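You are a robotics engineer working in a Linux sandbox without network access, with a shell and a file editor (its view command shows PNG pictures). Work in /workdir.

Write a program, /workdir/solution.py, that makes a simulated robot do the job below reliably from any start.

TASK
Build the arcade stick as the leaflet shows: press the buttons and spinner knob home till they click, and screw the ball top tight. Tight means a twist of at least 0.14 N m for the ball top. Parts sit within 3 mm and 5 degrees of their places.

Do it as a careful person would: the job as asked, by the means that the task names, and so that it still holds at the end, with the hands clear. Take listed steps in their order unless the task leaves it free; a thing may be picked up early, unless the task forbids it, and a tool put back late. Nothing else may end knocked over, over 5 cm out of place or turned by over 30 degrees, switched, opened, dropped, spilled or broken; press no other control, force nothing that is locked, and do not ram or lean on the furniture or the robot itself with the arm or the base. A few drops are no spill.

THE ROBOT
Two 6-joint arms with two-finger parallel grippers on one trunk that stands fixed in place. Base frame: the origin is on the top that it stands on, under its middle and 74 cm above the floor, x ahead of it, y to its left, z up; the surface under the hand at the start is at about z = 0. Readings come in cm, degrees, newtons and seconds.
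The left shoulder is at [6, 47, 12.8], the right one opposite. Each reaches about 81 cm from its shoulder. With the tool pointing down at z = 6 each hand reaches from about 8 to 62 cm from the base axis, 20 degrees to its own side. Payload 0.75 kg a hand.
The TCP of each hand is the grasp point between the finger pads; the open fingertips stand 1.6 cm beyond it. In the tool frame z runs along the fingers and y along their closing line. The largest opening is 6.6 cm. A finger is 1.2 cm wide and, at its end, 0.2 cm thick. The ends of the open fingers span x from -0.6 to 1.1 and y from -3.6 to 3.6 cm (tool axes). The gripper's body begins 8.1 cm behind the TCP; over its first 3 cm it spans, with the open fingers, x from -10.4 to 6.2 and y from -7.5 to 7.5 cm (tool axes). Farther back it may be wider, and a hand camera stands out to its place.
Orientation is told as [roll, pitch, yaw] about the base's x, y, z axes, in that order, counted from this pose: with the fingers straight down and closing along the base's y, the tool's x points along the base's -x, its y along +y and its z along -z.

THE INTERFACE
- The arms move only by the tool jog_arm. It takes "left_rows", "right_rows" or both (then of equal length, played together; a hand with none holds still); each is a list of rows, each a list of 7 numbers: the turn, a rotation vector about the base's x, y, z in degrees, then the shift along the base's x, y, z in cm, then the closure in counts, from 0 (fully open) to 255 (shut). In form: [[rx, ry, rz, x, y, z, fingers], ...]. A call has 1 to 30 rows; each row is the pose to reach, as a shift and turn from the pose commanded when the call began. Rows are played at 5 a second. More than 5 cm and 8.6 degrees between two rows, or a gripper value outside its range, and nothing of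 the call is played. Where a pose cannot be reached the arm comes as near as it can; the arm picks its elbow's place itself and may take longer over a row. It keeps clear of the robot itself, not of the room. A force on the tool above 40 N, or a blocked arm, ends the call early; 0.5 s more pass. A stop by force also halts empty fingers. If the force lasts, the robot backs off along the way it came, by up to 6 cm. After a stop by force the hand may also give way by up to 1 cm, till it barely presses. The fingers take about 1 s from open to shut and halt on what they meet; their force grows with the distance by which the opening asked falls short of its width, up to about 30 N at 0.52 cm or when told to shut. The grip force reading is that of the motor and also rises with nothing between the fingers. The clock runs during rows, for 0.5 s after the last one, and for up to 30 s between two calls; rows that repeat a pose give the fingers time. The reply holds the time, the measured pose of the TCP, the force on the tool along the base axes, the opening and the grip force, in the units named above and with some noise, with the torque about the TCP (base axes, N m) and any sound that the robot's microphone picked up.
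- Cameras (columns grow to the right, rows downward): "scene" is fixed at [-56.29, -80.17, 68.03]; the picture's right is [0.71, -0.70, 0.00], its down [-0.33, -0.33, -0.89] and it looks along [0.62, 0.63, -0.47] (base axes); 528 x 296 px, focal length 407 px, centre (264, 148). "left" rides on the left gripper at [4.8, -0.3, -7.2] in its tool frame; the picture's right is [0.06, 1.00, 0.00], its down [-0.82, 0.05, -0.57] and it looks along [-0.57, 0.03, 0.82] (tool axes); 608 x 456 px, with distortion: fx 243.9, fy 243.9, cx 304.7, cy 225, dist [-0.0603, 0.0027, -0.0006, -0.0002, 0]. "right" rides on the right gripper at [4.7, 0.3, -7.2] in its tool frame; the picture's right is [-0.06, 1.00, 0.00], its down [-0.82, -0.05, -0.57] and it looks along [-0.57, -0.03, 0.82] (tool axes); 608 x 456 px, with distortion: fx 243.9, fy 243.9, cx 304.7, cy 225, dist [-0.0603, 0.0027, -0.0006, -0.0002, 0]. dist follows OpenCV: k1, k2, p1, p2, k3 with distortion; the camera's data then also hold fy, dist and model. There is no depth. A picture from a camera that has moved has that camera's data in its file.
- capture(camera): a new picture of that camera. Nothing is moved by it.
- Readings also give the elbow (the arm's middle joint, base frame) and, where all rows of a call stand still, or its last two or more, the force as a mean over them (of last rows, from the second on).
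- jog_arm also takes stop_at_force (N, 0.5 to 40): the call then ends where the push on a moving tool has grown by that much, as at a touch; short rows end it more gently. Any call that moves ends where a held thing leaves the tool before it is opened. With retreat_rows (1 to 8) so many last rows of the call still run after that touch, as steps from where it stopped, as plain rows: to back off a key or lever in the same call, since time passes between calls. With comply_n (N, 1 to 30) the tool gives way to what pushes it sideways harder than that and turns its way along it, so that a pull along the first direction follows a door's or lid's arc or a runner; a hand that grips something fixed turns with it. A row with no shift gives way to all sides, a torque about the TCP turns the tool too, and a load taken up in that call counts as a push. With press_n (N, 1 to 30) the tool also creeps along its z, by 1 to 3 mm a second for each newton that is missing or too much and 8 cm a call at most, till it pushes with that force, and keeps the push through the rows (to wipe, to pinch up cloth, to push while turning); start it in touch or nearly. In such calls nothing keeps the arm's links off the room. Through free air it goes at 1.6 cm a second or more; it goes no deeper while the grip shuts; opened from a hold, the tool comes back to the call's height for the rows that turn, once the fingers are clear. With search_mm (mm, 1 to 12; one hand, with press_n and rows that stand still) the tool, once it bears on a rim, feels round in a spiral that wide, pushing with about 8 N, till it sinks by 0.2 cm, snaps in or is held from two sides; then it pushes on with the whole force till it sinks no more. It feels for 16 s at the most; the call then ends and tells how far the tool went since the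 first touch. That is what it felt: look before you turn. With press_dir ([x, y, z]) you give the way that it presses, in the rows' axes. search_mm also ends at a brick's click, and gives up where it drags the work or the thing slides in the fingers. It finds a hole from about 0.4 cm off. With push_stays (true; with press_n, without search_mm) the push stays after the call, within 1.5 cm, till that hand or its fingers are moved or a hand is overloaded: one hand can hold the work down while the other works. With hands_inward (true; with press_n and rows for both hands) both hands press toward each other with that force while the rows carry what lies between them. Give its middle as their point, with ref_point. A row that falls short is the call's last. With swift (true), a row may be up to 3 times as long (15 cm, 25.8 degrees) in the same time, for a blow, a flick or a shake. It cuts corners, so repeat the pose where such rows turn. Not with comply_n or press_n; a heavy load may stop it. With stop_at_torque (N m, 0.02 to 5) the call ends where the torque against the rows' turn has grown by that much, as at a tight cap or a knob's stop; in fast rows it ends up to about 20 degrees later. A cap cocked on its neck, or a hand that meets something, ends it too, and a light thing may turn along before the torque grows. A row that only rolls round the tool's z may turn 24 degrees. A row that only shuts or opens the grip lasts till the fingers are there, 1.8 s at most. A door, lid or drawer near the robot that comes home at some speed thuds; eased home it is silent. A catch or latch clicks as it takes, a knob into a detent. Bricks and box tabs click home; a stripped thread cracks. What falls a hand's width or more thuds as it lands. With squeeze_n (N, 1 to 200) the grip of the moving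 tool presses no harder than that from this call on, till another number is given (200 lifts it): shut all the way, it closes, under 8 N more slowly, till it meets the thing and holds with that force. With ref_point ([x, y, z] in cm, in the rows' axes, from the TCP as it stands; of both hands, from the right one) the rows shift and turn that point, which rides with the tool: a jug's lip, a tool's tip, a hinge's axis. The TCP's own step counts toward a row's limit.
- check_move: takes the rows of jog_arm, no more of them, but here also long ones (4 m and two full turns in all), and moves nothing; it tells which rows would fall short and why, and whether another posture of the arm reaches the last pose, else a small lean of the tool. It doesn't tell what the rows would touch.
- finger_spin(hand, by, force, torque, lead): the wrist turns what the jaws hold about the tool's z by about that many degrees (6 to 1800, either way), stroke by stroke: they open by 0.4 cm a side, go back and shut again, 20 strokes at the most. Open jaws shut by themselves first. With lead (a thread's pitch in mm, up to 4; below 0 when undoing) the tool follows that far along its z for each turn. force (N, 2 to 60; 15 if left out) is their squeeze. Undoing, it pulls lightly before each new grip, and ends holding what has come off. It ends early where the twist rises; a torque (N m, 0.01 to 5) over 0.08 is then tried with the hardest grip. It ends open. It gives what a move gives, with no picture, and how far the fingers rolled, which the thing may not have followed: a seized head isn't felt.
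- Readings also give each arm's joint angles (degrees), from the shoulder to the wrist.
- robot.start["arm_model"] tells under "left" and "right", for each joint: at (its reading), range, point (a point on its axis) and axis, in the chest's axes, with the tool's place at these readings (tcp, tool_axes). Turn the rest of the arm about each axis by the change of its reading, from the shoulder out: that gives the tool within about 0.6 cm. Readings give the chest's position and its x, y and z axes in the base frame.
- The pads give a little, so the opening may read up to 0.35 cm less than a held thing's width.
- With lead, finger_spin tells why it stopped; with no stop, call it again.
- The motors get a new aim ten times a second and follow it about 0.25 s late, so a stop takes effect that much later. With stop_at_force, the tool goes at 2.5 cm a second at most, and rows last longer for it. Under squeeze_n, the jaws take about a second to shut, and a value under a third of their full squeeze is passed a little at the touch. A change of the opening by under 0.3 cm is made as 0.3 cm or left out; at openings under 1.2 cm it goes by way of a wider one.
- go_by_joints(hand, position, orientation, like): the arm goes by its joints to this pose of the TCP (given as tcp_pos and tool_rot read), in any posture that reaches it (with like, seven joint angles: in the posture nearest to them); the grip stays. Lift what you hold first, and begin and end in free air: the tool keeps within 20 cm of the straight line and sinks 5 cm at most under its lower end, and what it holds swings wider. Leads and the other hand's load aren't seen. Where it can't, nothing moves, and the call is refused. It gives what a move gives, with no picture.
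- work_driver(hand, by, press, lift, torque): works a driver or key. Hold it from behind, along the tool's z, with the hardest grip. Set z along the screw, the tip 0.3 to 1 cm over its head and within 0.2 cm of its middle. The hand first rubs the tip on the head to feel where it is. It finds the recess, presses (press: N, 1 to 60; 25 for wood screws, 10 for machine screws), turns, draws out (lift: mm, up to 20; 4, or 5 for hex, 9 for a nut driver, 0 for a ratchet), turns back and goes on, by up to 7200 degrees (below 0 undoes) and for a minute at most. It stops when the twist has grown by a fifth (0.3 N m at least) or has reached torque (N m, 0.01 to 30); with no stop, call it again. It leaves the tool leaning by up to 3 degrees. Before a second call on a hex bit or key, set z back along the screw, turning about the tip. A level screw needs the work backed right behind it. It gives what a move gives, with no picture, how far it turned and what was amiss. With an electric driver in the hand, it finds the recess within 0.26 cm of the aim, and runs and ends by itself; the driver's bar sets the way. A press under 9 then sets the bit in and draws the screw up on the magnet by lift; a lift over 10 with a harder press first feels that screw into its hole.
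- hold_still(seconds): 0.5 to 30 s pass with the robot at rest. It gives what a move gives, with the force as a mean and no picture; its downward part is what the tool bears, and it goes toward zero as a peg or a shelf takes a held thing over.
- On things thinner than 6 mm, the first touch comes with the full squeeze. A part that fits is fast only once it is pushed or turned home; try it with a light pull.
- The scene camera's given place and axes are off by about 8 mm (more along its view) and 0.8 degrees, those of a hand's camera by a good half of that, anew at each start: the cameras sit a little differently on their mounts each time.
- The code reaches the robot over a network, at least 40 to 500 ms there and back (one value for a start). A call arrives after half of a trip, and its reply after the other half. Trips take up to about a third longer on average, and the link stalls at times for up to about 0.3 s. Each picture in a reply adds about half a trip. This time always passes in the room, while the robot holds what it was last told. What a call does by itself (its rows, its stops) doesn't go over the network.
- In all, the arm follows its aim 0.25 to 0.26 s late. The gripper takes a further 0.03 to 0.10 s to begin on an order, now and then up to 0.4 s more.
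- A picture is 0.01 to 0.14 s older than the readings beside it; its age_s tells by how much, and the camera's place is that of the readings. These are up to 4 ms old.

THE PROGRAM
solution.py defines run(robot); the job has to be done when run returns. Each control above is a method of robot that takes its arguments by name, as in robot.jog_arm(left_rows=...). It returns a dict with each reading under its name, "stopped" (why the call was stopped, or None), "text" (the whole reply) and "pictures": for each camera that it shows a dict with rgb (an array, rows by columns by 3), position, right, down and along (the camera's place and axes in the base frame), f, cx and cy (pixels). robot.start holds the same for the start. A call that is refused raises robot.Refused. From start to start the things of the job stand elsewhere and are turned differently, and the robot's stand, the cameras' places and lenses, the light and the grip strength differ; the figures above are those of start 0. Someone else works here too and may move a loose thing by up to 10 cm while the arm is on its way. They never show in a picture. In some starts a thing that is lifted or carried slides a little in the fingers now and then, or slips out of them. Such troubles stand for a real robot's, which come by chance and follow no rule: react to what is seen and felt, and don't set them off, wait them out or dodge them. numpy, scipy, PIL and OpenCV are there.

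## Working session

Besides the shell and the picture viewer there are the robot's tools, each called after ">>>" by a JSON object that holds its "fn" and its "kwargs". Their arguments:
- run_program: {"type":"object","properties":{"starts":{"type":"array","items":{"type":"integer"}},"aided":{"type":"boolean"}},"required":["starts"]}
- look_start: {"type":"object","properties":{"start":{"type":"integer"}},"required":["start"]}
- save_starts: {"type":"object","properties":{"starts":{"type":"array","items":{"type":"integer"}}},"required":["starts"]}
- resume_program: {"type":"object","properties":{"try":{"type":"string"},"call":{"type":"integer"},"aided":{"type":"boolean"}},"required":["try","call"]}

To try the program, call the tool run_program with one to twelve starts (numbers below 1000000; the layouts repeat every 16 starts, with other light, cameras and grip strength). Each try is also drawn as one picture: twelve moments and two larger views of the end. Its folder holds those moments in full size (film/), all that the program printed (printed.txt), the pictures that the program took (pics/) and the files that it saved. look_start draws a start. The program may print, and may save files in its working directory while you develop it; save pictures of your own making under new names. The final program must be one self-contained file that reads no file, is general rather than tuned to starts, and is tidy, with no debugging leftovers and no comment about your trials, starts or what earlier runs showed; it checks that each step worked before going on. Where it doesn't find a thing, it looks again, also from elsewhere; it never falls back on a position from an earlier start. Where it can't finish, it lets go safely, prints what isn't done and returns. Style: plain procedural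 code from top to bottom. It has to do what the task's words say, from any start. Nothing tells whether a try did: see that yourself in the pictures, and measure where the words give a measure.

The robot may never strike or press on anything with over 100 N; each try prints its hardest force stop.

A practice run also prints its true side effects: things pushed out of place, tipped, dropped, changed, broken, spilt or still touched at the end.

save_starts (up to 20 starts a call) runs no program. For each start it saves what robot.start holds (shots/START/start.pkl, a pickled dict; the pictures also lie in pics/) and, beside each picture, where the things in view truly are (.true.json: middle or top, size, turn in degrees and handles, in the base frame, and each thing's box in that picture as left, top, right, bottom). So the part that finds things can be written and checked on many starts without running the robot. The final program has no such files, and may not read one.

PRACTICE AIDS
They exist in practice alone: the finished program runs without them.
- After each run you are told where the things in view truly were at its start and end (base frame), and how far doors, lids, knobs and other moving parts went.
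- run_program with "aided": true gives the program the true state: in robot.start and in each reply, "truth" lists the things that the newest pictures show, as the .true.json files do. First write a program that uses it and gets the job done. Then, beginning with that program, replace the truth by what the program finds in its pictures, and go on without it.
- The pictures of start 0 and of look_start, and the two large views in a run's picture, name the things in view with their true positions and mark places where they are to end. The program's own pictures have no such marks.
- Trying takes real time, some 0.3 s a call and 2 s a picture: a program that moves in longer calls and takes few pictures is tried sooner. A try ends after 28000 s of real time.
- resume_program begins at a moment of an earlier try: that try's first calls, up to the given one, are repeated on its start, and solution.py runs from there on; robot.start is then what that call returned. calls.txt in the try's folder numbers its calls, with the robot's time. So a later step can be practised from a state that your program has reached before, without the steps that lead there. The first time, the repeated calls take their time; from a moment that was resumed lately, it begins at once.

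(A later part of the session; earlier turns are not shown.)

```bash
cd /workdir/dev; cat src/00_head.py src/01_parts.py src/40_look.py src/50_work.py
```

```text
"""Builds the arcade stick as its leaflet shows.

The hands' cameras survey the table and find the case and the loose parts. Every later picture of the case
corrects a model of the arms' errors. The parts are then fetched and fitted one by one in the leaflet's order,
and each is checked before the next. Lengths are in cm and angles in radians; a pose is a 4 x 4 matrix.
"""
import itertools
import re

import cv2
import numpy as np
from scipy import ndimage
from scipy.spatial.transform import Rotation

HANDS = ('left', 'right')
UP = np.array([0.0, 0.0, 1.0])
DOWN = np.diag([-1.0, 1.0, -1.0])
DEG = np.pi / 180

# All that the program has learnt so far; set_up fills it.
S = {}

# ---------------------------------------------------------------- the robot

# The filter's state holds for each arm: joint offsets (6), sag (3), a shift (3), the camera mount's error (6)
# and an error that belongs to the present posture (6); then the case's x, y and yaw.
SLOT = {'left': slice(0, 24), 'right': slice(24, 48), 'case': slice(48, 51)}
ARM_SD = ([1 * DEG] * 3 + [3 * DEG] * 3 + [0.5 * DEG] * 3 + [0.2, 0.2, 0.4] + [0.35 * DEG] * 3 + [0.6] * 3
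          + [0.08 * DEG] * 3 + [0.04] * 3)
STIFFNESS = np.array([43, 265, 227, 10, 37, 10.0])
# In the tool's axes: the middle of the pads; a finger's edges (two ends, outward direction, number of points);
# and the corners of what a finger hides from the camera.
PADS = np.array([0.25, 0, 1])
FINGER_EDGES = (((1.31, 1.13, -0.57), (0.92, 0.25, 1.43), (1, 1, 0), 14),
                ((0.64, 0.0, 1.59), (0.15, 0.0, 1.6), (0, -1, 1), 6),
                ((-0.18, 0.02, 1.37), (-1.63, 0.42, -2.54), (-1, -1, 0), 14))
FINGER_SHADOW = ((-0.1, 0, 1.6), (0.9, 0, 1.6), (0.9, 0.2, 1.6), (1.65, 1.9, -2.3), (2.2, 1.6, -3.4), (2.3, 5.5, -3.6),
                 (0, 9, -6.5), (-3.4, 0.7, -7))
# Where the left hand looks round from, mirrored for the right: bearing, radius, height, roll and tilt.
SURVEY = ((25, 18, 27, 0, 0), (20, 33, 29, 0, 10), (-15, 42, 29, 0, 10), (-40, 30, 29, 0, 55), (-45, 46, 29, 0, 15),
          (-60, 44, 29, 70, 0), (-65, 44, 29, -70, 0), (-95, 30, 27, 0, 0), (-65, 20, 27, 0, 0), (-25, 26, 27, 0, 0))
# From so many pixels to the cm on, a picture shows a part's details.
CLOSE = 12

# ---------------------------------------------------------------- the case and the leaflet

# Places on the panel are measured from its middle, to the player's right and away from the player.
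PANEL_Z = 5.5
COLUMNS = (-0.8, 2.8, 6.5, 10.2)
HOLES = {**{('near', k): (u, v) for k, (u, v) in enumerate(zip(COLUMNS, (-3.7, -2.3, -2.3, -2.9)))},
         **{('far', k): (u, v) for k, (u, v) in enumerate(zip(COLUMNS, (0.2, 1.6, 1.6, 1.0)))},
         **{('back', k): (u, 7.0) for k, u in enumerate(COLUMNS)}}
STICK, SPINNER, LETTERS = (-9.8, -1.2), (-10.5, 6.6), (4, -6)
# The panel's print: each stripe's line, right end and tint, and some edges of the lettering.
STRIPES = ((-6.755, 3.52, (1, 0, 0.4)), (-7.775, 2.05, (1, 0.7, -0.2)), (-8.778, 0.61, (-0.3, 1, 0.8)))
LETTER_EDGES = (((5.52, -8.6), (5.52, -6.9), (-1, 0), 6), ((13.32, -8.6), (13.32, -6.9), (1, 0), 6),
                ((5.7, -6.715), (6.1, -6.715), (0, 1), 3), ((6.95, -8.87), (7.4, -8.87), (0, -1), 3))

LEAFLET_LEAN = 60 * DEG
# The leaflet's print in rough: a shade and the corners of its patch, to the right of the middle and up the page.
LEAFLET_PRINT = ((0.2, (-16, 4.2, -14, 9.1, -4.2, 6.5, -6.2, 1.7)), (0.2, (4.7, 1.7, 15.5, 1.7, 15.5, 8.3, 4.7, 8.3)),
                 (0.2, (-19.7, 21.3, -17.8, 25, -10.6, 23, -12, 19.3)), (0.6, (-19.5, 28, 0.4, 28, 0.4, 30, -19.5, 30)),
                 (0.55, (-10, 18.8, 19.6, 18.8, 19.6, 24.5, -10, 24.5)), (0.7, (-18, 10.5, 20, 10.5, 20, 15, -18, 15)))
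# The leaflet's steps in their order: the part, its colour and its place.
STEPS = (('large', 'red', ('far', 0)), ('large', 'yellow', ('far', 1)),
         ('large', 'green', ('near', 0)), ('large', 'blue', ('near', 1)),
         ('large', 'blue', ('far', 2)), ('large', 'green', ('far', 3)),
         ('large', 'yellow', ('near', 2)), ('large', 'red', ('near', 3)),
         ('small', 'white', ('back', 0)), ('small', 'orange', ('back', 1)),
         ('small', 'orange', ('back', 2)), ('small', 'white', ('back', 3)),
         ('knob', 'grey', 'knob'), ('sleeve', 'red', 'sleeve'), ('washer', 'red', 'washer'), ('ball', 'red', 'ball'))

# ---------------------------------------------------------------- the parts

# Each part is a body of revolution: convex pieces, each a list of (radius, height over the part's foot).
SHAPES = {
    'large': (((1.42, 0), (1.46, 0.1), (1.45, 1.6)), ((1.665, 1.62), (1.665, 1.72), (1.55, 1.96)),
              ((1.25, 2.0), (1.25, 2.25), (1.06, 2.38), (0.5, 2.5))),
    'small': (((1.12, 0), (1.17, 0.1), (1.15, 1.6)), ((1.365, 1.62), (1.365, 1.75), (1.25, 1.96)),
              ((0.96, 2.0), (0.96, 2.25), (0.78, 2.39), (0.4, 2.5))),
    'knob': (((1.54, 0), (1.62, 0.1), (1.62, 1.62), (1.49, 1.8)),),
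    'sleeve': (((0.64, 0), (0.64, 2.55)),),
    'washer': (((1.88, 0), (1.87, 0.19)),),
    'ball': (tuple((1.75 * np.sin(a), 1.55 - 1.75 * np.cos(a)) for a in np.linspace(0.483, 3.05, 19)),)}
CLICKING = ('large', 'small', 'knob')
# The height at which the washer lies on its peg.
PEG_Z = 2.0

COLOURS = {'red': (1, 0.2, 0.18), 'orange': (1, 0.5, 0.1), 'yellow': (1, 0.8, 0.12), 'green': (0.2, 1, 0.35),
           'blue': (0.2, 0.42, 1), 'white': (1, 1, 1), 'grey': (1, 1, 1)}
# Each colour's hue and the width of its band, in degrees.
HUES = {'red': (0, 7.5), 'orange': (22, 6), 'yellow': (45, 5), 'green': (131, 14), 'blue': (218, 12)}
# The rings that show on the parts without a colour, seen from below and from above.
FACE_RIMS = {'small': (((1.14, 0.05),), ((1.33, 1.82), (0.97, 2.1))), 'knob': (((1.57, 0.03),), ((1.5, 1.79),) * 2)}
# A ring on a part's top whose near half shows from close by: radius, height, and whether it is lighter outside.
CREASES = {'large': (1.305, 1.96, 1), 'small': (1.01, 1.96, 1), 'knob': (1.59, 1.66, -1)}
# The lean from which a part counts as fallen, and the leans in degrees at which it then comes to rest.
FALLEN = 14 * DEG
FALLS = {'large': (83, 148, 180), 'small': (83, 143, 180), 'knob': (90, 180), 'sleeve': (90,)}

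# How a part is held: the height on its axis that the pads take, how far beyond the TCP that lies,
# and the opening to take it, to let it go and as it reads while it is held.
GRIPS = {'large': dict(height=1.75, depth=1.15, take=4.8, leave=3.9, width=3.15),
         'small': dict(height=1.75, depth=1.15, take=4.2, leave=3.3, width=2.55),
         'knob': dict(height=1.1, depth=1.1, take=4.8, leave=3.9, width=3.08),
         'sleeve': dict(height=1.7, depth=1.1, take=3.0, leave=2.2, width=1.22),
         'washer': dict(height=0.1, depth=1.0, take=5.4, leave=4.6, width=3.65),
         'ball': dict(height=1.55, depth=0.75, take=5.0, leave=4.4, width=3.3)}
# Heights of a part's foot over the panel: where it meets its seat, where it has entered,
# where the fingers let it go and where it is home.
SEATS = {'large': dict(mouth=0, entered=-0.4, free=-1.15, home=-1.62),
         'small': dict(mouth=0, entered=-0.4, free=-1.15, home=-1.62),
         'knob': dict(mouth=1.5, entered=1.05, free=0.9, home=0.4),
         'sleeve': dict(mouth=3.6, entered=3.1, free=0.7, home=0.1),
         'washer': dict(mouth=2.65, entered=2.25, free=0.7, home=0.1),
         'ball': dict(mouth=3.6, entered=3.35, free=3.0, home=2.75)}
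# Screwing the ball top: the twist in N m, the thread's pitch in mm and one stroke in degrees.
TIGHT, PITCH, STROKE = 0.25, 1.0, 120
# Farther than this from its shoulder, a hand sags while it screws.
STEADY = 49


# ---------------------------------------------------------------- looking round

def tour(round_number):
    """Pictures from above all of the table. Each round takes them from slightly other places."""
    views = []
    aside = (0, -12, 10)[round_number % 3]
    for hand, side in zip(HANDS, (1, -1)):
        want_opening(hand, 6.6)
        for azimuth, radius, height, roll, tilt in SURVEY:
            stand = [side * (azimuth + aside) * DEG, radius, height, side * roll * DEG, 0, -tilt * DEG]
            travel(hand, pose_at(hand, stand))
            views.append(look(hand))
    return views


def locate_case(view):
    """Searches a picture for the case, wherever it stands. Tells whether it was found."""
    match, where = find_case(view)
    before = S['x'].copy(), S['P'].copy()
    if match > 0.55:
        place_case(where)
        if see_case(view):
            return True
    S['x'], S['P'] = before
    return False


def calibrate(views):
    """Finds the case in a tour's pictures and learns the arms' errors from it. Tells whether it was found."""
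    for hand in HANDS:
        for view in [view for view in views if view['hand'] == hand][:4]:
            see_fingers(view)
    central = sorted(views, key=lambda view: norm(on_level(view, np.array([304, 100]), PANEL_Z)[:2] - [30, 0]))
    first = next((view for view in central[:10] if locate_case(view)), None)
    if first is None:
        return False
    caught, used = {first['hand']}, {first['time']}
    for view in central + central:
        if view['time'] not in used:
            forget_local_error(view['hand'], view['read'])
            if see_case(view) if view['hand'] in caught else catch_case(view):
                caught.add(view['hand'])
                used.add(view['time'])
    for hand in HANDS:
        forget_local_error(hand, frame())
    return True


def survey(round_number):
    """Finds the case, the leaflet, the loose parts and the peg board anew. Tells whether the case was found."""
    views = tour(round_number)
    S['doubts'] = 0
    if not calibrate(views):
        return False
    match, leaflet = find_leaflet([view for k, view in enumerate(views) if k % len(SURVEY) in (3, 4)])
    if match > 0.5:
        S['leaflet'] = leaflet
    S['parts'] = []
    for view in views:
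        # Working on a copy frees the picture's derived layers afterwards.
        note_parts(dict(view), (0, PANEL_Z) if round_number else (0,))
    washers = [part for part in S['parts'] if part['kind'] == 'washer' and part['level'] == PEG_Z]
    if washers and S['board'] is None:
        S['board'] = find_board(views, max(washers, key=lambda part: part['match'])['pose'])
    return True


def keep_case_in_sight(view):
    """Checks the case's place with a picture, allowing for its having slid a little."""
    if see_case(view, 0.6) is not False:
        return True
    before = S['P'].copy()
    doubt_case(0.7, 2 * DEG)
    if see_case(view):
        return True
    S['P'] = before
    S['doubts'] += 1
    return False


def seek_case(hand):
    """Backs off, looks at the case from above, and finds it anew if it was moved."""
    rise(hand, 7)
    middle = case_pose()[:3, 3]
    radius = norm((middle - S['shoulder'][hand])[:2])
    for back, aside in ((8, 0), (14, 16), (14, -16)):
        stand = [bearing(hand, middle) + aside * DEG, np.clip(radius - back, 18, 46), 29, 0, 0, -10 * DEG]
        travel(hand, pose_at(hand, stand))
        view = look(hand)
        if see_case(view) or locate_case(view):
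            return


def may_descend(view):
    """Tells whether a picture agrees with the case's place. If it does not, the hand leaves to seek the case."""
    agrees = keep_case_in_sight(view)
    if not agrees:
        seek_case(view['hand'])
    return agrees


def choose(kind, colour, place):
    """The loose part that is most likely the one asked for."""
    def doubt(part):
        way = norm(middle_of(part) - seat_pose(place, 0)[:3, 3])
        return ((part['kind'] != kind) - min(part['votes'], 0.6) - 0.3 * (part['level'] == PANEL_Z)
                + 0.002 * way + 0.2 * part['tries'])
    return min((part for part in S['parts'] if alike(part['colour'], colour)
                and (part['kind'] == kind or part['scale'] < CLOSE)), key=doubt, default=None)


def look_near(hand, point, colour):
    """Looks from higher up round a point at which a part went missing, until one of its colour turns up."""
    known = [part for part in S['parts'] if alike(part['colour'], colour) and part['votes'] > 0.2]
    want_opening(hand, 6.6)
    radius = norm(point[:2] - S['shoulder'][hand][:2])
    for back, roll in ((6, 0), (2, 60), (2, -60), (14, 0)):
        travel(hand, pose_at(hand, [bearing(hand, point), np.clip(radius - back, 18, 48), 20, roll * DEG, 0, 0]))
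        view = look(hand)
        see_case(view)
        note_parts(view, (0, PANEL_Z))
        if any(alike(part['colour'], colour) and part['votes'] > 0.2 and all(apart(part, old) > 2 for old in known)
               for part in S['parts']):
            return


# ---------------------------------------------------------------- taking and putting down

def is_holding(hand):
    part = S['held'][hand]
    if part is None or S['grip'][hand] <= 250:
        return False
    return S['reply'][hand + '_opening'] > 0.5 * GRIPS[part['kind']]['width']


def is_lying(part):
    return FALLEN < lean_of(part) < 165 * DEG


def held_pose(hand):
    return tool_pose(hand) @ S['held'][hand]['grip']


def see_held(hand, sunk=False):
    """Measures how the held part sits in the fingers. Returns the picture with the part masked, or None."""
    part, view = S['held'][hand], look(hand)
    whole = np.full_like(view['free'], 255)
    to_camera = inverse(mount(hand))
    shape, guess = part, part['guess']
    if sunk:
        shape, guess = dict(part, sunk=PANEL_Z - held_pose(hand)[2, 3]), part['grip']
    trials = [(0, 0, (0.02, 0.03, 0.02, 0.15, 0.1, 0.1)), (0.1, 0, (0.05, 0.25, 0.05, 0.3, 0.15, 0.4))]
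    if part['kind'] in CREASES:
        trials += [(0.07, pitch, (0.03, 0.06, 0.02, 0.18, 0.1, 0.15)) for pitch in (0.13, -0.13, 0.3, -0.3, 0.5, -0.5)]
    fits = []
    for handicap, pitch, doubts in trials:
        start = shifted(frame(turn([0, pitch, 0])) @ shifted(guess, -PADS), PADS)
        T, share = fit_part(view, to_camera @ start, spread_in(shifted(start, -PADS), doubts), shape, whole)
        fits.append((share - handicap, T))
    share, T = max(fits, key=lambda fit: fit[0])
    if share < 0.42 or not is_holding(hand):
        return None
    part['grip'] = mount(hand) @ T
    if T is not fits[0][1] and not sunk:
        part['guess'] = part['grip']
    for _, pixels in hulls_of(view, T, shape):
        paint(view['free'], pixels, 0)
    return view


def see_underside(hand):
    """Shows the held ball to the other hand's camera till its hole is seen. Tells whether it lies as was thought."""
    ball, side = S['held'][hand], 1 if hand == 'left' else -1
    other, viewing = HANDS[side > 0], attitude(side * 90 * DEG, 54 * DEG)
    want_opening(other, 6.6)
    for aside, tilt, roll in ((0, 62, 0), (8, 15, 0), (8, 15, 105), (8, 15, -140)):
        shown = frame(attitude(-side * 90 * DEG, tilt * DEG) @ spin(side * roll * DEG), [22, side * aside, 30])
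        travel(hand, shown)
        if not aside:
            move(other, frame(viewing, apply(shown, [0, 0, 16]) - viewing @ mount(other)[:3, 3]))
        view = look(other)
        camera, pose = camera_pose(view), held_pose(hand)
        spread = np.diag(np.square([0.001] * 3 + [0.7] * 3))
        T, share = fit_part(view, inverse(camera) @ pose, spread, ball, view['free'])
        if S['ball_axis'] is not None:
            S['ball_axis'] = pose[:3, 2]
        if not is_holding(hand) or (share > 0.4 and see_hole(view, dict(ball, pose=camera @ T))):
            break
    park(other)
    if S['ball_axis'] is None or not is_holding(hand):
        return False
    change = swing(UP, pose[:3, :3].T @ S['ball_axis'])
    ball['grip'] = ball['guess'] = ball['grip'] @ frame(change, 1.55 * (UP - change @ UP))
    return norm(rotvec(change)) < 8 * DEG


def pick_up(hand, part, T):
    """Takes a part with the tool's axes as in T, after a close look. Tells whether it is in the hand."""
    kind = part['kind']
    want_opening(hand, GRIPS[kind]['take'])
    if not travel(hand, raised(T, 5)):
        S['failed'].append(T)
        for other in S['parts']:
            other['tries'] += apart(other, part) < 1
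        return False
    view = look(hand)
    if not may_descend(view):
        S['failed'].append(T)
        return False
    note_parts(view, {0, PANEL_Z if part['level'] == PANEL_Z else 0})
    similar = [other for other in S['parts'] if alike(other['colour'], part['colour'])]
    found = min((other for other in similar if other['time'] == view['time']),
                key=lambda other: apart(other, part), default=None)
    if found is None or apart(found, part) > 2:
        S['failed'] += [T] * (found is None)
        for other in similar:
            if apart(other, part) <= 1:
                forget(other)
        if found is None or apart(found, part) > 11:
            look_near(hand, middle_of(part), part['colour'])
        return False
    seen = taken_as(found, kind)
    if kind == 'sleeve' and seen['pose'][:3, 2] @ part['pose'][:3, 2] < 0:
        seen = dict(seen, pose=resting(kind, middle_of(seen), -seen['pose'][:3, 2], seen['level']))
    if (found['kind'] != kind or angle_between(seen['pose'][:3, 2], part['pose'][:3, 2]) > 20 * DEG
            or is_lying(seen) != is_lying(part)):
        return False
    veer = swing(*(other['pose'][:3, 2] * [1, 1, 0] for other in (part, seen))) if is_lying(part) else np.eye(3)
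    T = holding_pose(seen, veer @ T[:3, :3])
    arrived = lower(hand, T, (3, 1.6, 0.7, 0.3, 0))
    if not (arrived and set_grip(hand, 0) and abs(S['reply'][hand + '_opening'] - GRIPS[kind]['width']) < 0.4):
        S['failed'].append(T)
        found['tries'] += 1
        set_grip(hand, GRIPS[kind]['take'])
        rise(hand, 4)
        if not arrived:
            seek_case(hand)
        return False
    grip = inverse(tool_pose(hand)) @ seen['pose']
    grip[1, 3] -= apply(grip, [0, 0, GRIPS[kind]['height']])[1]
    forget(found)
    S['held'][hand] = dict(seen, grip=grip, guess=grip)
    rise(hand, 3)
    return is_holding(hand)


def let_go(hand, opening, level):
    """Opens the fingers and notes the part as loose where it is."""
    part = dict(S['held'][hand], pose=held_pose(hand), level=level, votes=1.0, scale=6)
    if lean_of(part) < (FALLEN if part['kind'] in ('ball', 'sleeve') else 33 * DEG):
        part['pose'] = resting(part['kind'], middle_of(part), UP, level)
    if part['kind'] == 'ball':
        S['ball_axis'] = None if S['ball_axis'] is None else part['pose'][:3, 2]
        S['ball_guess'] = tool_pose(hand)[:3, 1]
    set_grip(hand, opening)
    S['held'][hand] = None
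    S['parts'].append(part)
    return part


def set_down(hand, R, spot):
    """Puts the held part on a free spot."""
    part = S['held'][hand]

    def aim():
        turned = R @ part['grip'][:3, :3]
        return frame(R, resting(part['kind'], spot[:3], turned[:, 2], spot[2])[:3, 3] - R @ part['grip'][:3, 3])
    if not travel(hand, raised(aim(), 3.5)):
        S['failed'].append(aim())
        return
    view = see_held(hand)
    if not is_holding(hand) or (view and not may_descend(view)):
        S['failed'].append(aim())
        return
    lower(hand, aim(), (2, 1, 0.5, 0.2, -0.1))
    if tool_pose(hand)[2, 3] > aim()[2, 3] + 1.5:
        S['failed'].append(aim())
        seek_case(hand)
        return
    let_go(hand, GRIPS[part['kind']]['take'], spot[2])
    rise(hand, 4)


# ---------------------------------------------------------------- fitting

def height_and_miss(pose, place):
    """How high a part's foot is over the panel, and how far it is off the axis of its place."""
    away = pose[:3, 3] - seat_pose(place, 0)[:3, 3]
    return away[2], norm(away[:2])


def enter(hand, place, R):
    """Sets the held part into or onto its seat. Tells whether it went in straight."""
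    part = S['held'][hand]
    seat, gripped = SEATS[part['kind']], GRIPS[part['kind']]['height']

    def aim():
        # A press drifts away from the shoulder, so the aim lies a little towards it.
        mouth = seat_pose(place, seat['mouth'])[:3, 3]
        upright = swing(R @ part['grip'][:3, 2], UP) @ R
        return frame(upright, mouth - upright @ part['grip'][:3, 3] - spin(bearing(hand, mouth)) @ [0.06, 0, 0])

    def watch(sunk=False):
        view = see_held(hand, sunk)
        return view is not None and may_descend(view) and is_clear()

    def is_clear():
        gap = gaps(aim()[None], gripper_points(S['reply'][hand + '_opening']), PANEL_Z, others())
        return gap.min() > -0.6 and angle_between(R @ part['grip'][:3, 2], UP) < 25 * DEG
    if not (is_clear() and travel(hand, raised(aim(), 3)) and watch() and lower(hand, aim(), (1.8, 1.0))
            and watch() and lower(hand, aim(), (0.6, 0.35))):
        return False
    for _ in range(5):
        lower(hand, aim(), (0.2,))
        away = held_pose(hand)[:3, 3] - (aim() @ part['grip'])[:3, 3]
        if away[2] < -0.25 or (away[2] < 0.28 and norm(away[:2]) < 0.07):
            break
    stay(hand, 12, press_n=3)
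    height, miss = height_and_miss(held_pose(hand), place)
    if height > seat['entered'] - 0.1 and miss < 0.28:
        stay(hand, 3, press_n=4, search_mm=3)
    doubt_case(0.1, 0.3 * DEG)
    if not watch(sunk=True):
        return False
    height, miss = height_and_miss(held_pose(hand) @ frame(None, gripped * UP), place)
    return height - gripped < seat['entered'] and miss < 0.4


def see_seated(hand, part, place):
    """Looks at a part that was let go at its place. Returns its foot's height, or None if it is not there."""
    view = look(hand)
    seat, whole = SEATS[part['kind']], view['free'].copy()
    shape = dict(part, sunk=-seat['free'])
    heights = (seat['home'] + 0.1, seat['free']) if part['kind'] in CLICKING else (seat['home'],)
    for height in heights:
        for _, pixels in hulls_of(view, inverse(camera_pose(view)) @ seat_pose(place, height), shape):
            paint(view['free'], pixels, 0)
    keep_case_in_sight(view)
    camera = camera_pose(view)
    spread = np.diag(np.square([0.03, 0.03, 0.001, 0.04, 0.04, 0.3]))
    fits = [fit_part(view, inverse(camera) @ seat_pose(place, height), spread, shape, whole) for height in heights]
    T, share = max(fits, key=lambda fit: fit[1])
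    height, miss = height_and_miss(camera @ T, place)
    return height if share > 0.5 and miss < 0.3 else None


def note_fall(part):
    S['upset'].add((part['kind'], part['colour']))
    if part['kind'] == 'ball':
        S['ball_axis'] = None


def has_fallen(hand, part, place):
    """Looks whether a part that was let go at its place lies beside it."""
    note_fall(part)
    view = look(hand)
    note_parts(view, (PANEL_Z,))
    S['parts'] = [other for other in S['parts'] if height_and_miss(frame(None, middle_of(other)), place)[1] > 1.2]
    return any(other['time'] == view['time'] and alike(other['colour'], part['colour']) for other in S['parts'])


def press_home(hand, part, place, R, inward):
    """Presses a button or the knob with the shut fingertips until it clicks. Tells whether it did.

    The fingertips' lowest corner is set down a little inward of the middle, towards the shoulder.
    """
    set_grip(hand, 0)
    top = seat_pose(place, SEATS[part['kind']]['free'] + SHAPES[part['kind']][-1][-1][1])[:3, 3]
    top -= spin(bearing(hand, top)) @ [inward, 0, 0]
    corner = [0.4 - np.clip(2 * R[2, 0], -0.25, 0.25), 0, 1.6]
    lower(hand, frame(R, top - R @ corner), (1.6, 0.8, 0.3, 0))
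    way = push_way(hand)
    for force in (8, 14, 20, 25, 30, 30):
        if 'snap' in S['heard']:
            break
        stay(hand, 7, press_n=force, press_dir=way)
    stay(hand, 6, press_n=1, press_dir=way)
    doubt_case(0.15, 0.4 * DEG)
    rise(hand, 3)
    set_grip(hand, 4.8)
    return 'snap' in S['heard']


def spin_ball(hand, part, way):
    """Screws the ball top on or off, stroke by stroke, setting the open hand back on its middle in between.

    Returns after how many degrees the twist rose, or None if it never did.
    """
    seated = dict(part, pose=seat_pose('ball', SEATS['ball']['free']))
    stroke = STROKE if polar(hand, seated['pose'])[1] < STEADY else STROKE // 2
    turned = misses = 0
    for _ in range(2600 // stroke):
        reply = call('finger_spin', hand=hand, by=way * stroke, force=15, torque=TIGHT, lead=way * PITCH)
        why = reply['stopped'] or ''
        want_opening(hand, GRIPS['ball']['leave'])
        if 'torque asked' in why:
            return turned
        turned += abs(reply.get('fingers rolled', 0))
        misses = misses + 1 if 'nothing' in why else 0
        if misses > 1 or turned > 2000:
            break
        now = tool_pose(hand)
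        goal = holding_pose(seated, swing(now[:3, 2], -UP) @ now[:3, :3])
        goal = shifted(goal, 0.2 * goal[:3, 0])
        if norm(goal[:3, 3] - now[:3, 3]) > 0.3 or angle_between(now[:3, 2], -UP) > 2.5 * DEG:
            stay(hand, 3)
            rise(hand, goal[2, 3] + 1.2 - now[2, 3])
            lower(hand, goal, (0.8, 0.4, 0.15))
    return None


def take_back(hand, part, T, opening):
    """Takes a part that did not go home out of its seat again, with the tool at T."""
    want_opening(hand, opening)
    if travel(hand, raised(T, 3.5)) and lower(hand, T, (2, 1, 0.4, 0)):
        if part['kind'] != 'ball' or spin_ball(hand, part, -1) is None:
            set_grip(hand, 0)
    S['held'][hand] = part
    if not is_holding(hand):
        set_grip(hand, opening)
    rise(hand, 3)


def install(hand, place, R):
    """Fits the held part. Tells whether it is home. One that slips out over its seat may have fallen into it."""
    part = S['held'][hand]
    kind, seat = part['kind'], SEATS[part['kind']]
    S['heard'] = ''
    part['tries'] += 1
    for _ in range(4):
        entered = enter(hand, place, R)
        if entered or not is_holding(hand):
            break
        rise(hand, 3)
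    release, opening = tool_pose(hand), GRIPS[kind]['leave']
    if entered:
        fast = kind != 'ball' or (spin_ball(hand, part, 1) or 0) > 720
        forget(let_go(hand, opening, PANEL_Z))
        rise(hand, 3.5)
    elif is_holding(hand) or height_and_miss(release, place)[1] > 5:
        S['upset'].add((kind, part['colour']))
        return False
    else:
        release, opening = holding_pose(dict(part, pose=seat_pose(place, seat['free'] + 0.8)), R), GRIPS[kind]['take']
        fast = kind != 'ball'
        forget(let_go(hand, opening, PANEL_Z))
        travel(hand, raised(release, 3))
    height = see_seated(hand, part, place)
    if height is None and has_fallen(hand, part, place):
        return False
    if kind in CLICKING and height is not None:
        fast = any(press_home(hand, part, place, R, inward) for inward in (0.12, 0.4, -0.15))
        height = seat['home']
    if not fast or height is None or height > seat['home'] + 0.3:
        take_back(hand, part, release, opening)
        return False
    S['fitted'][place] = part
    S['doubts'] = 0
    return True


def free_hand(hand):
    """Puts down what the hand still holds, or looks for what it has lost. Tells whether the hand is empty."""
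    part = S['held'][hand]
    for _ in range(12):
        if not is_holding(hand):
            break
        side, back, _ = rotvec(swing(DOWN @ part['grip'][:3, 2], UP))
        leans = np.clip(-back, -42 * DEG, 48 * DEG), np.clip(side, -14 * DEG, 14 * DEG)
        spots = free_spots(dict(part, pose=held_pose(hand)), (hand,))[:200:4]
        holds = [(*best_hold(hand, set_at(part, spot), leans, 'take', None, 20), spot) for spot in spots]
        cost, T, spot = min(holds, key=lambda hold: max(hold[0], 3))
        if np.isinf(cost):
            break
        set_down(hand, T[:3, :3], spot)
    if S['held'][hand] and not is_holding(hand):
        S['held'][hand] = None
        note_fall(part)
        look_near(hand, tool_pose(hand)[:3, 3], part['colour'])
    return S['held'][hand] is None


# ---------------------------------------------------------------- the job

def do_step(kind, colour, place):
    """Fetches and fits one part, trying anew from wherever things stand after a setback."""
    surveys = 0
    for _ in range(40):
        part = choose(kind, colour, place)
        part = part and taken_as(part, kind)
        plan = part and (plan_turn(part) if lean_of(part) > FALLEN else plan_carry(part, place))
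        if not plan or S['doubts'] > 2:
            surveys += 1
            if surveys > 3:
                return False
            survey(surveys)
            continue
        hand, take, put, spot = plan
        if pick_up(hand, part, take) and (kind != 'ball' or see_underside(hand)):
            if spot is not None:
                set_down(hand, put[:3, :3], spot)
            elif install(hand, place, put[:3, :3]):
                return True
            else:
                S['failed'].append(put)
        if not free_hand(hand):
            return False
    return False


def give_up(hand):
    """Lowers what the hand still holds till it touches something, and lets it go."""
    nudge(hand, (2 - tool_pose(hand)[2, 3]) * UP, stop_at_force=12)
    set_grip(hand, 6.6)
    S['held'][hand] = None
    rise(hand, 6)


def run(robot):
    set_up(robot)
    for hand in HANDS:
        azimuth, radius, height, *turns = polar(hand, read_pose(hand))
        play(hand, line(read_pose(hand), pose_at(hand, [azimuth, min(radius, 40), max(height, 27), *turns]), 3))
    steps = list(STEPS)
    if survey(0) or survey(1) or survey(2):
        while steps and do_step(*steps[0]):
            steps.pop(0)
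    if is_holding(S['busy']):
        give_up(S['busy'])
    park(S['busy'])
    for kind, colour, place in steps:
        print('Not done:', colour, kind, 'at', place)
```

```bash
cd /workdir/dev; cat src/28_plan.py src/30_motion.py
```

```text
# ---------------------------------------------------------------- planning round the obstacles

def gripper_points(opening):
    """Balls that fill the gripper, as x, y, z in the tool frame and radius; those of the fingertips have none."""
    balls = []
    for back in (0, 0.4, 0.9, 1.6, 2.5, 3.6, 5, 6.5, 8):
        for x in np.linspace(-0.4 * back, 0.9 + 0.17 * back, 3):
            balls += [(x, side * (opening / 2 + 0.25 + 0.42 * back), 1.6 - back, 0.08 * back) for side in (-1, 1)]
    for x in np.linspace(-9.9, 5.7, 7):
        for y in np.linspace(-7, 7, 7):
            if abs(y) < 3 or abs(x) < 5:
                balls += [(x, y, z, 1.5) for z in (-9, -12)]
    return np.array(balls + [(5.5, y, -7.2, 2.2) for y in (-1.5, 1.5)] + [(0, 0, z, 5.5) for z in (-16, -20)])


def box_gap(T, points, half_length, half_width, top):
    x, y, z = np.moveaxis(apply(inverse(T), points), -1, 0)
    return np.max([np.abs(x) - half_length, np.abs(y) - half_width, z - top], 0)


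def gaps(poses, balls, level, parts):
    """For each tool pose, its distance from each obstacle. The fingertips may come close to the level worked on."""
    points = np.einsum('nij,kj->nki', poses[:, :3, :3], balls[:, :3]) + poses[:, None, :3, 3]
    tips = 1.2 * (balls[:, 3] < 0.1)
    solids = [points[..., 2] + tips * (level == 0), 71 - points[..., 0],
              box_gap(case_pose(), points, 16.3, 10.3, 0) + tips * (level == PANEL_Z)]
    if S['board'] is not None:
        solids.append(box_gap(S['board'], points, 9.5, 2.7, 1.2 if level == PEG_Z else 2.4) + tips * (level == PEG_Z))
    if S['leaflet'] is not None:
        x, y, z = np.moveaxis(apply(inverse(S['leaflet']), points), -1, 0)
        solids.append(np.max([z * np.cos(LEAFLET_LEAN) - x * np.sin(LEAFLET_LEAN), np.abs(y) - 21, z - 27], 0) - 0.5)
    columns = posts() + [(-1.5, 0, 4.3, 70)] + [(*S['shoulder'][hand][:2], 5, 17) for hand in HANDS]
    columns += [(*seat_pose('knob', 0)[:2, 3], 0.4, PANEL_Z + 1.5), (*seat_pose('ball', 0)[:2, 3], 0.5, PANEL_Z + 3.6)]
    for place, part in S['fitted'].items():
        home = seat_pose(place, SEATS[part['kind']]['home'])
        columns += [(*home[:2, 3], *np.max(piece, 0) + [0, home[2, 3]]) for piece in SHAPES[part['kind']][-2:]]
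    for part in parts:
        radius = np.vstack(SHAPES[part['kind']])[:, 0].max() + (0.2 if part['pose'][2, 2] > 0.9 else 0.8)
        columns.append((*middle_of(part)[:2], radius, 2 * middle_of(part)[2] - part['level'] + 0.2))
    low, high = points.min((0, 1)), points.max((0, 1))
    for x, y, radius, top in columns:
        if low[2] < top + 8 and np.all(np.abs(np.clip([x, y], low[:2], high[:2]) - [x, y]) < radius + 8):
            solids.append(np.maximum(np.hypot(points[..., 0] - x, points[..., 1] - y) - radius, points[..., 2] - top))
    return np.min(np.array(solids) - balls[:, 3], -1).T


def others(without=None):
    """The loose parts that are surely there."""
    return [part for part in S['parts'] if part is not without and part['votes'] > 0.3 * (part['colour'] not in HUES)]


def room_at(points, level, parts):
    """How far it is sideways from points on a level to the nearest obstacle."""
    poses = np.array([frame(None, [x, y, 0]) for x, y in points[:, :2]])
    return np.delete(gaps(poses, np.zeros((1, 4)), None, parts), [0, 2] if level else [0], 1).min(1)


def strain(hand, poses):
    """For each tool pose, a cost that grows towards the limits of the arm and is endless beyond them."""
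    upper, fore, palm = S['links']
    fingers = poses[:, :3, 2]
    reach = poses[:, :3, 3] - palm * fingers - S['shoulder'][hand]
    span = np.linalg.norm(reach, axis=1)
    bend = np.arccos(np.clip((fore ** 2 + span ** 2 - upper ** 2) / (2 * fore * span), -1, 1))
    slope = np.arcsin(reach[:, 2] / span) - bend
    outward = unit(reach * [1, 1, 0])
    forearm = outward * np.cos(slope)[:, None] + UP * np.sin(slope)[:, None]
    pitch = np.arccos(np.sum(forearm * fingers, 1))
    hinge = unit(np.cross(forearm, fingers))
    twist = np.arccos(np.clip(np.sum(hinge * np.cross(UP, outward), 1), -1, 1))
    roll = np.arccos(np.clip(np.sum(hinge * poses[:, :3, 1], 1), -1, 1))
    cost = np.maximum(span - 53, 0) ** 2 / 14 + np.maximum(20 - span, 0) ** 2 / 30 + 0.25 * roll ** 2 + twist ** 2
    away = np.linalg.norm((poses[:, :3, 3] - S['shoulder'][hand])[:, :2], axis=1)
    room = away - 14 - np.minimum(5.5 * roll, 4.5) - 6 * np.sum(fingers * outward, 1)
    room += 0.5 * np.maximum(poses[:, 2, 3] - 5, 0)
    cost += np.maximum(3 - room, 0) ** 2
    ok = (span < upper + fore - 1.29) & (room > 0) & (pitch > 14 * DEG) & (pitch < 119 * DEG)
    ok &= (roll < 150 * DEG) & (twist < 75 * DEG)
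    return np.where(ok, cost, np.inf)


def costs_of(hand, poses, opening, level, without=None):
    """What each of some tool poses costs in strain, in nearness to obstacles and in likeness to one that failed."""
    poses = np.array(poses)
    cost = np.maximum(strain(hand, poses), strain(hand, poses + frame(None, 5 * UP) - np.eye(4)))
    able = np.isfinite(cost)
    if able.any():
        gap = gaps(poses[able], gripper_points(opening), level, others(without))
        crowding = np.sum(3 * np.maximum(1.1 - gap, 0) ** 2 + 40 * np.maximum(0.1 - gap, 0), 1)
        cost[able] += np.where(gap.min(1) < -0.6, np.inf, crowding)
    failures = sum((np.linalg.norm(poses[:, :3, 3] - T[:3, 3], axis=1) < 2.5)
                   & (np.sum(poses[:, :3, :3] * T[:3, :3], (1, 2)) > 1 + 2 * np.cos(25 * DEG)) for T in S['failed'])
    return cost + 4 * failures ** 2


def holding_pose(part, R):
    """The tool's pose, with the axes R, for holding a part."""
    grip = GRIPS[part['kind']]
    T = frame(R, apply(part['pose'], [0, 0, grip['height']]) - R @ [0.25, 0, grip['depth']])
    lowest = apply(T, box_points([0, -grip['take'] / 2, 1.6], [0.9, grip['take'] / 2, 1.6], 2))[:, 2].min()
    floor = 0 if part['level'] == PEG_Z else part['level']
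    return raised(T, max(floor + (-0.05 if part['kind'] == 'washer' else 0.15) - lowest, 0))


def lean_of(part):
    return angle_between(part['pose'][:3, 2], UP)


def best_hold(hand, part, leans, opening, without, yaw_step=10):
    """The cost and the pose of the best way to hold an upright part with the tool leaning so.

    On the panel, the camera should face the panel's middle.
    """
    poses = np.array([holding_pose(part, attitude(yaw, *leans)) for yaw in np.arange(0, 360, yaw_step) * DEG])
    cost = costs_of(hand, poses, GRIPS[part['kind']][opening], part['level'], without)
    if part['level'] == PANEL_Z:
        cost += np.maximum(box_gap(case_pose(), poses[:, :3, 3] + 7 * poses[:, :3, 0], 11, 5, 99), 0) ** 2 / 30
    return cost.min(), poses[cost.argmin()]


def free_spots(part, hands):
    """Spots on the table and on the panel where these hands may set a part down, the best first: x, y, level, cost."""
    table = grid_of(np.arange(8, 50, 2.0), np.arange(-42, 43, 2.0), 0).reshape(-1, 3)
    panel = apply(case_pose(), grid_of(np.arange(-13, 13.1, 1.3), np.arange(-7.6, 7.7, 1.9), 0).reshape(-1, 3))
    holes = np.array([seat_pose(place, 0)[:3, 3] for place in HOLES])
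    panel = panel[np.linalg.norm(panel[:, None] - holes, axis=-1).min(1) > 3.6]
    spots = []
    for points, level, least in ((table, 0, 3.5), (panel, PANEL_Z, 2.2)):
        room = room_at(points, level, others(part))
        cost = 0.1 * level + 0.2 * np.maximum(7 - room, 0) + 0.003 * np.linalg.norm(points - middle_of(part), axis=1)
        spots += list(np.c_[points[:, :2], np.full(len(points), level), cost][room > least])
    spots = np.array(spots)
    radii = np.linalg.norm(spots[:, None, :2] - np.array([S['shoulder'][hand][:2] for hand in hands]), axis=-1)
    return spots[np.argsort(np.sum(np.maximum(np.abs(radii - 42) - 9, 0) ** 2, 1) / 14 + spots[:, 3])]


def set_at(part, spot, axis=UP):
    return dict(part, level=spot[2], pose=resting(part['kind'], spot[:3], axis, spot[2]))


def plan_carry(part, place):
    """How to bring an upright part to its place, or to a spot from which a hand can.

    Returns the hand, its pose for taking, its pose for putting, and the spot, which is None for the place itself.
    """
    goal = dict(part, level=PANEL_Z, pose=seat_pose(place, SEATS[part['kind']]['free']))
    ways = [(hand, (tilt * DEG, side * DEG)) for hand in HANDS for side in (0, -15, 15)
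            for tilt in (0, 7, 14, 22, 30, 40, -12, -24)]
    square = [way for way in ways if way[1][1] == 0]
    takes = {way: best_hold(way[0], part, way[1], 'take', part) for way in ways}
    puts = {way: best_hold(way[0], goal, way[1], 'leave', part) for way in square}
    take_cost = {way: takes[way][0] + np.sum(np.square(np.array(way[1]) / [30, 10] / DEG)) for way in ways}
    put_cost = {way: puts[way][0] + (way[1][0] / ((1 if place == 'ball' else 15) * DEG)) ** 2 for way in square}
    if place == 'ball':
        for way in square:
            put_cost[way] += max(polar(way[0], goal['pose'])[1] - STEADY, 0) ** 2 / 3
    way = min(square, key=lambda way: take_cost[way] + put_cost[way])
    best = take_cost[way] + put_cost[way], (way[0], takes[way][1], puts[way][1], None)
    penalty = 50 if part['kind'] == 'washer' else 2
    if best[0] > min(take_cost.values()) + min(put_cost.values()) + penalty:
        firsts, seconds = (sorted(cost, key=cost.get)[:4] for cost in (take_cost, put_cost))
        for spot in free_spots(part, (firsts[0][0], seconds[0][0]))[:12]:
            halfway = set_at(part, spot)
            holds = {way: best_hold(way[0], halfway, way[1], 'take', part, 20) for way in set(firsts + seconds)}
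            way = min(firsts, key=lambda way: take_cost[way] + holds[way][0])
            cost = take_cost[way] + holds[way][0] + min(holds[way][0] + put_cost[way] for way in seconds) + spot[3]
            if cost + penalty < best[0]:
                best = cost + penalty, (way[0], takes[way][1], holds[way][1], spot)
    return best[1] if np.isfinite(best[0]) else None


def plan_turn(part):
    """How to turn a fallen part towards upright: it is taken with the tool tilted one way and set down with it
    tilted the other way. Returns the same as plan_carry.
    """
    axis, lean = part['pose'][:3, 2], lean_of(part)
    enough = 0 if lean < 110 * DEG else lean / 2 if part['kind'] == 'ball' else 90 * DEG
    yaws = np.arctan2(axis[1], axis[0]) + np.arange(0, 360, 30 if lean > 165 * DEG else 180) * DEG
    tilts = np.arange(-42, 50, 7) * DEG
    opening = GRIPS[part['kind']]['take']
    best = (np.inf, None)
    for hand in HANDS:
        takes = np.array([holding_pose(part, attitude(yaw, tilt)) for yaw in yaws for tilt in tilts])
        take_cost = costs_of(hand, takes, opening, part['level'], part)
        if np.isinf(take_cost.min()):
            continue
        in_tool = takes[:, :3, :3].transpose(0, 2, 1) @ axis
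        left = np.arccos(np.clip(in_tool @ np.array([attitude(0, tilt)[2] for tilt in tilts]).T, -1, 1))
        turn_cost = take_cost[:, None] + (np.maximum(left - enough, 0) / (8 * DEG)) ** 2
        spots = free_spots(part, (hand,))
        for spot in spots[spots[:, 2] == 0][:40:5]:
            puts = [best_hold(hand, set_at(part, spot), (tilt, 0), 'take', part, 30) for tilt in tilts]
            cost = turn_cost + [put[0] for put in puts] + spot[3]
            take, put = np.unravel_index(cost.argmin(), cost.shape)
            if cost.min() < best[0]:
                best = cost.min(), (hand, takes[take], puts[put][1], spot)
    return best[1]


# ---------------------------------------------------------------- moving

def call(control, **arguments):
    try:
        S['reply'] = getattr(S['robot'], control)(**arguments)
    except S['robot'].Refused:
        return dict(S['reply'], stopped='refused')
    S['heard'] += ' '.join(re.findall('.*heard.*', S['reply']['text']))
    return S['reply']


def play(hand, reads, **options):
    """Moves through poses, given as they should read, skipping any out of reach. Tells whether it got to the last."""
    reads, start, skipped = list(reads), read_pose(hand), 0
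    while reads:
        rows = [[*map(float, rotvec(T[:3, :3] @ start[:3, :3].T) / DEG), *map(float, T[:3, 3] - start[:3, 3]),
                 S['grip'][hand]] for T in reads[:30]]
        reply = call('jog_arm', **{hand + '_rows': rows}, **options)
        if reply['stopped']:
            return False
        short = re.search(r'out of reach.*?row (\d+)', reply['text'])
        if not short:
            start, reads = reads[len(rows) - 1], reads[len(rows):]
            continue
        start, reads, skipped = read_pose(hand), reads[int(short[1]):], skipped + 1
        if not reads or skipped > 10:
            return False
        reads[:1] = line(start, reads[0], 4)
    return True


def stay(hand, rows, **options):
    return play(hand, [read_pose(hand)] * rows, **options)


def line(a, b, step):
    """Poses on the straight way from a to b."""
    rotation, shift = rotvec(b[:3, :3] @ a[:3, :3].T), b[:3, 3] - a[:3, 3]
    count = int(max(norm(shift) / step, norm(rotation) / (6 * DEG))) + 1
    return [frame(turn(rotation * k) @ a[:3, :3], a[:3, 3] + shift * k) for k in np.arange(1, count + 1) / count]


def nudge(hand, shift, rotation=(0, 0, 0), step=0.6, **options):
    read = read_pose(hand)
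    return play(hand, line(read, frame(turn(rotation) @ read[:3, :3], read[:3, 3] + shift), step), **options)


def lower(hand, T, heights):
    """Comes down on the pose T in steps, which keeps the joints' friction on one side."""
    for height in heights:
        now = tool_pose(hand)
        shift, rotation = T[:3, 3] + height * UP - now[:3, 3], rotvec(T[:3, :3] @ now[:3, :3].T)
        shift[2] = min(shift[2], -0.08)
        if not nudge(hand, shift, rotation * (norm(rotation) > 0.7 * DEG)):
            return False
    return True


def rise(hand, height):
    goal = tool_pose(hand)[2, 3] + height
    for _ in range(4):
        missing = goal - tool_pose(hand)[2, 3]
        if missing < 0.5:
            break
        nudge(hand, (missing + 0.5) * UP)


def push_way(hand):
    """The way to press in so that the soft joints give a force straight down."""
    T = read_pose(hand)
    axes, points = joint_axes(hand, T)
    J = np.cross(axes, T[:3, 3] + 1.6 * T[:3, 2] - points)
    return [*map(float, unit(unit(J.T @ (J @ -UP / STIFFNESS)) - 0.5 * UP))]


def want_opening(hand, opening):
    S['grip'][hand] = int(np.clip(round((6.6 - opening) * 38.4), 0, 255))


def set_grip(hand, opening):
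    want_opening(hand, opening)
    return stay(hand, 6)


def look(hand):
    return make_view(hand, S['robot'].capture(camera=hand)['pictures'][hand])


def bearing(hand, point):
    reach = np.asarray(point)[:2] - S['shoulder'][hand][:2]
    return np.arctan2(reach[1], reach[0])


def attitude(yaw, tilt=0.0, side=0.0):
    """The tool's axes with its camera behind it as seen along yaw, the fingers pointing ahead by tilt and aside."""
    return spin(yaw) @ turn([side, -tilt, 0]) @ DOWN


def polar(hand, T):
    """A pose as seen from the shoulder: bearing, radius, height, roll of the wrist and lean of the tool."""
    azimuth = bearing(hand, T[:3, 3])
    R = spin(-azimuth) @ T[:3, :3]
    lean = swing(-UP, R[:, 2])
    upright = lean.T @ R @ DOWN
    return np.r_[azimuth, norm((T[:3, 3] - S['shoulder'][hand])[:2]), T[2, 3],
                 np.arctan2(upright[1, 0], upright[0, 0]), rotvec(lean)[:2]]


def pose_at(hand, q):
    place = S['shoulder'][hand] * [1, 1, 0] + [q[1] * np.cos(q[0]), q[1] * np.sin(q[0]), q[2]]
    return frame(spin(q[0]) @ turn([q[4], q[5], 0]) @ spin(q[3]) @ DOWN, place)


def within_reach(hand, T):
    """A pose drawn towards the shoulder as far as the arm's length asks."""
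    upper, fore, palm = S['links']
    reach = T[:3, 3] - palm * T[:3, 2] - S['shoulder'][hand]
    most = np.sqrt(max((upper + fore - 1.3) ** 2 - reach[2] ** 2, 1))
    return shifted(T, -max(norm(reach[:2]) - most, 0) * unit(reach * [1, 1, 0]))


def arc(hand, corners):
    """Poses on the way round the shoulder through some polar poses, with a short rest at each."""
    poses = []
    for a, b in zip(corners, corners[1:]):
        d = np.abs(b - a)
        count = int(np.ceil(max(norm([d[0] * max(a[1], b[1]), d[1], d[2]]) / 3.2,
                                (abs(b[0] + b[3] - a[0] - a[3]) + norm(d[4:]) + 0.5 * d[0]) / (7 * DEG))))
        poses += [pose_at(hand, a + (b - a) * min(k / count, 1)) for k in range(1, count + 2) if count]
    return [within_reach(hand, T) for T in poses]


def route(hand, goal):
    """The lowest way to a pose that keeps the gripper and what it holds clear of everything."""
    balls = gripper_points(max(S['reply'][hand + '_opening'], 6.6 - S['grip'][hand] / 38.4))
    if S['held'][hand]:
        balls = np.vstack([balls, [*apply(S['held'][hand]['grip'], [0, 0, 1.2]), 1.9]])
    first, last = polar(hand, tool_pose(hand)), polar(hand, goal)
    best = (np.inf, None)
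    for radius in (99, 44, 32):
        for height in np.arange(min(first[2], last[2]), 31, 2) if min(first[2], last[2]) < 31 else [31]:
            ends = [np.r_[q[:2], max(q[2], height), q[3:]] for q in (first, last)]
            inner = [np.r_[q[0], min(q[1], radius), q[2:]] for q in ends]
            cruise = np.array(arc(hand, [ends[0], *inner, ends[1]]) or [goal])
            gap = gaps(cruise, balls, None, others()).min()
            cost = 4 * max(2.5 - gap, 0) ** 2 + 0.1 * height + 0.02 * len(cruise)
            cost += 20 * np.isinf(strain(hand, cruise)).mean()
            if cost < best[0]:
                best = cost, [first, ends[0], *inner, ends[1], last]
            if gap > 2.5:
                break
    return arc(hand, best[1]) or [goal]


def move(hand, goal):
    """Brings a hand to a pose in free air. Tells whether it got there."""
    if not play(hand, [read_of(hand, T) for T in route(hand, goal)]):
        return False
    return norm(tool_pose(hand)[:3, 3] - goal[:3, 3]) < 3


def travel(hand, goal):
    """Moves a hand after the other has made room."""
    if S['busy'] != hand:
        park(S['busy'])
    S['busy'] = hand
    return move(hand, goal)


def park(hand):
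    move(hand, pose_at(hand, [0, 30, 24, 0, 0, 0]))
```

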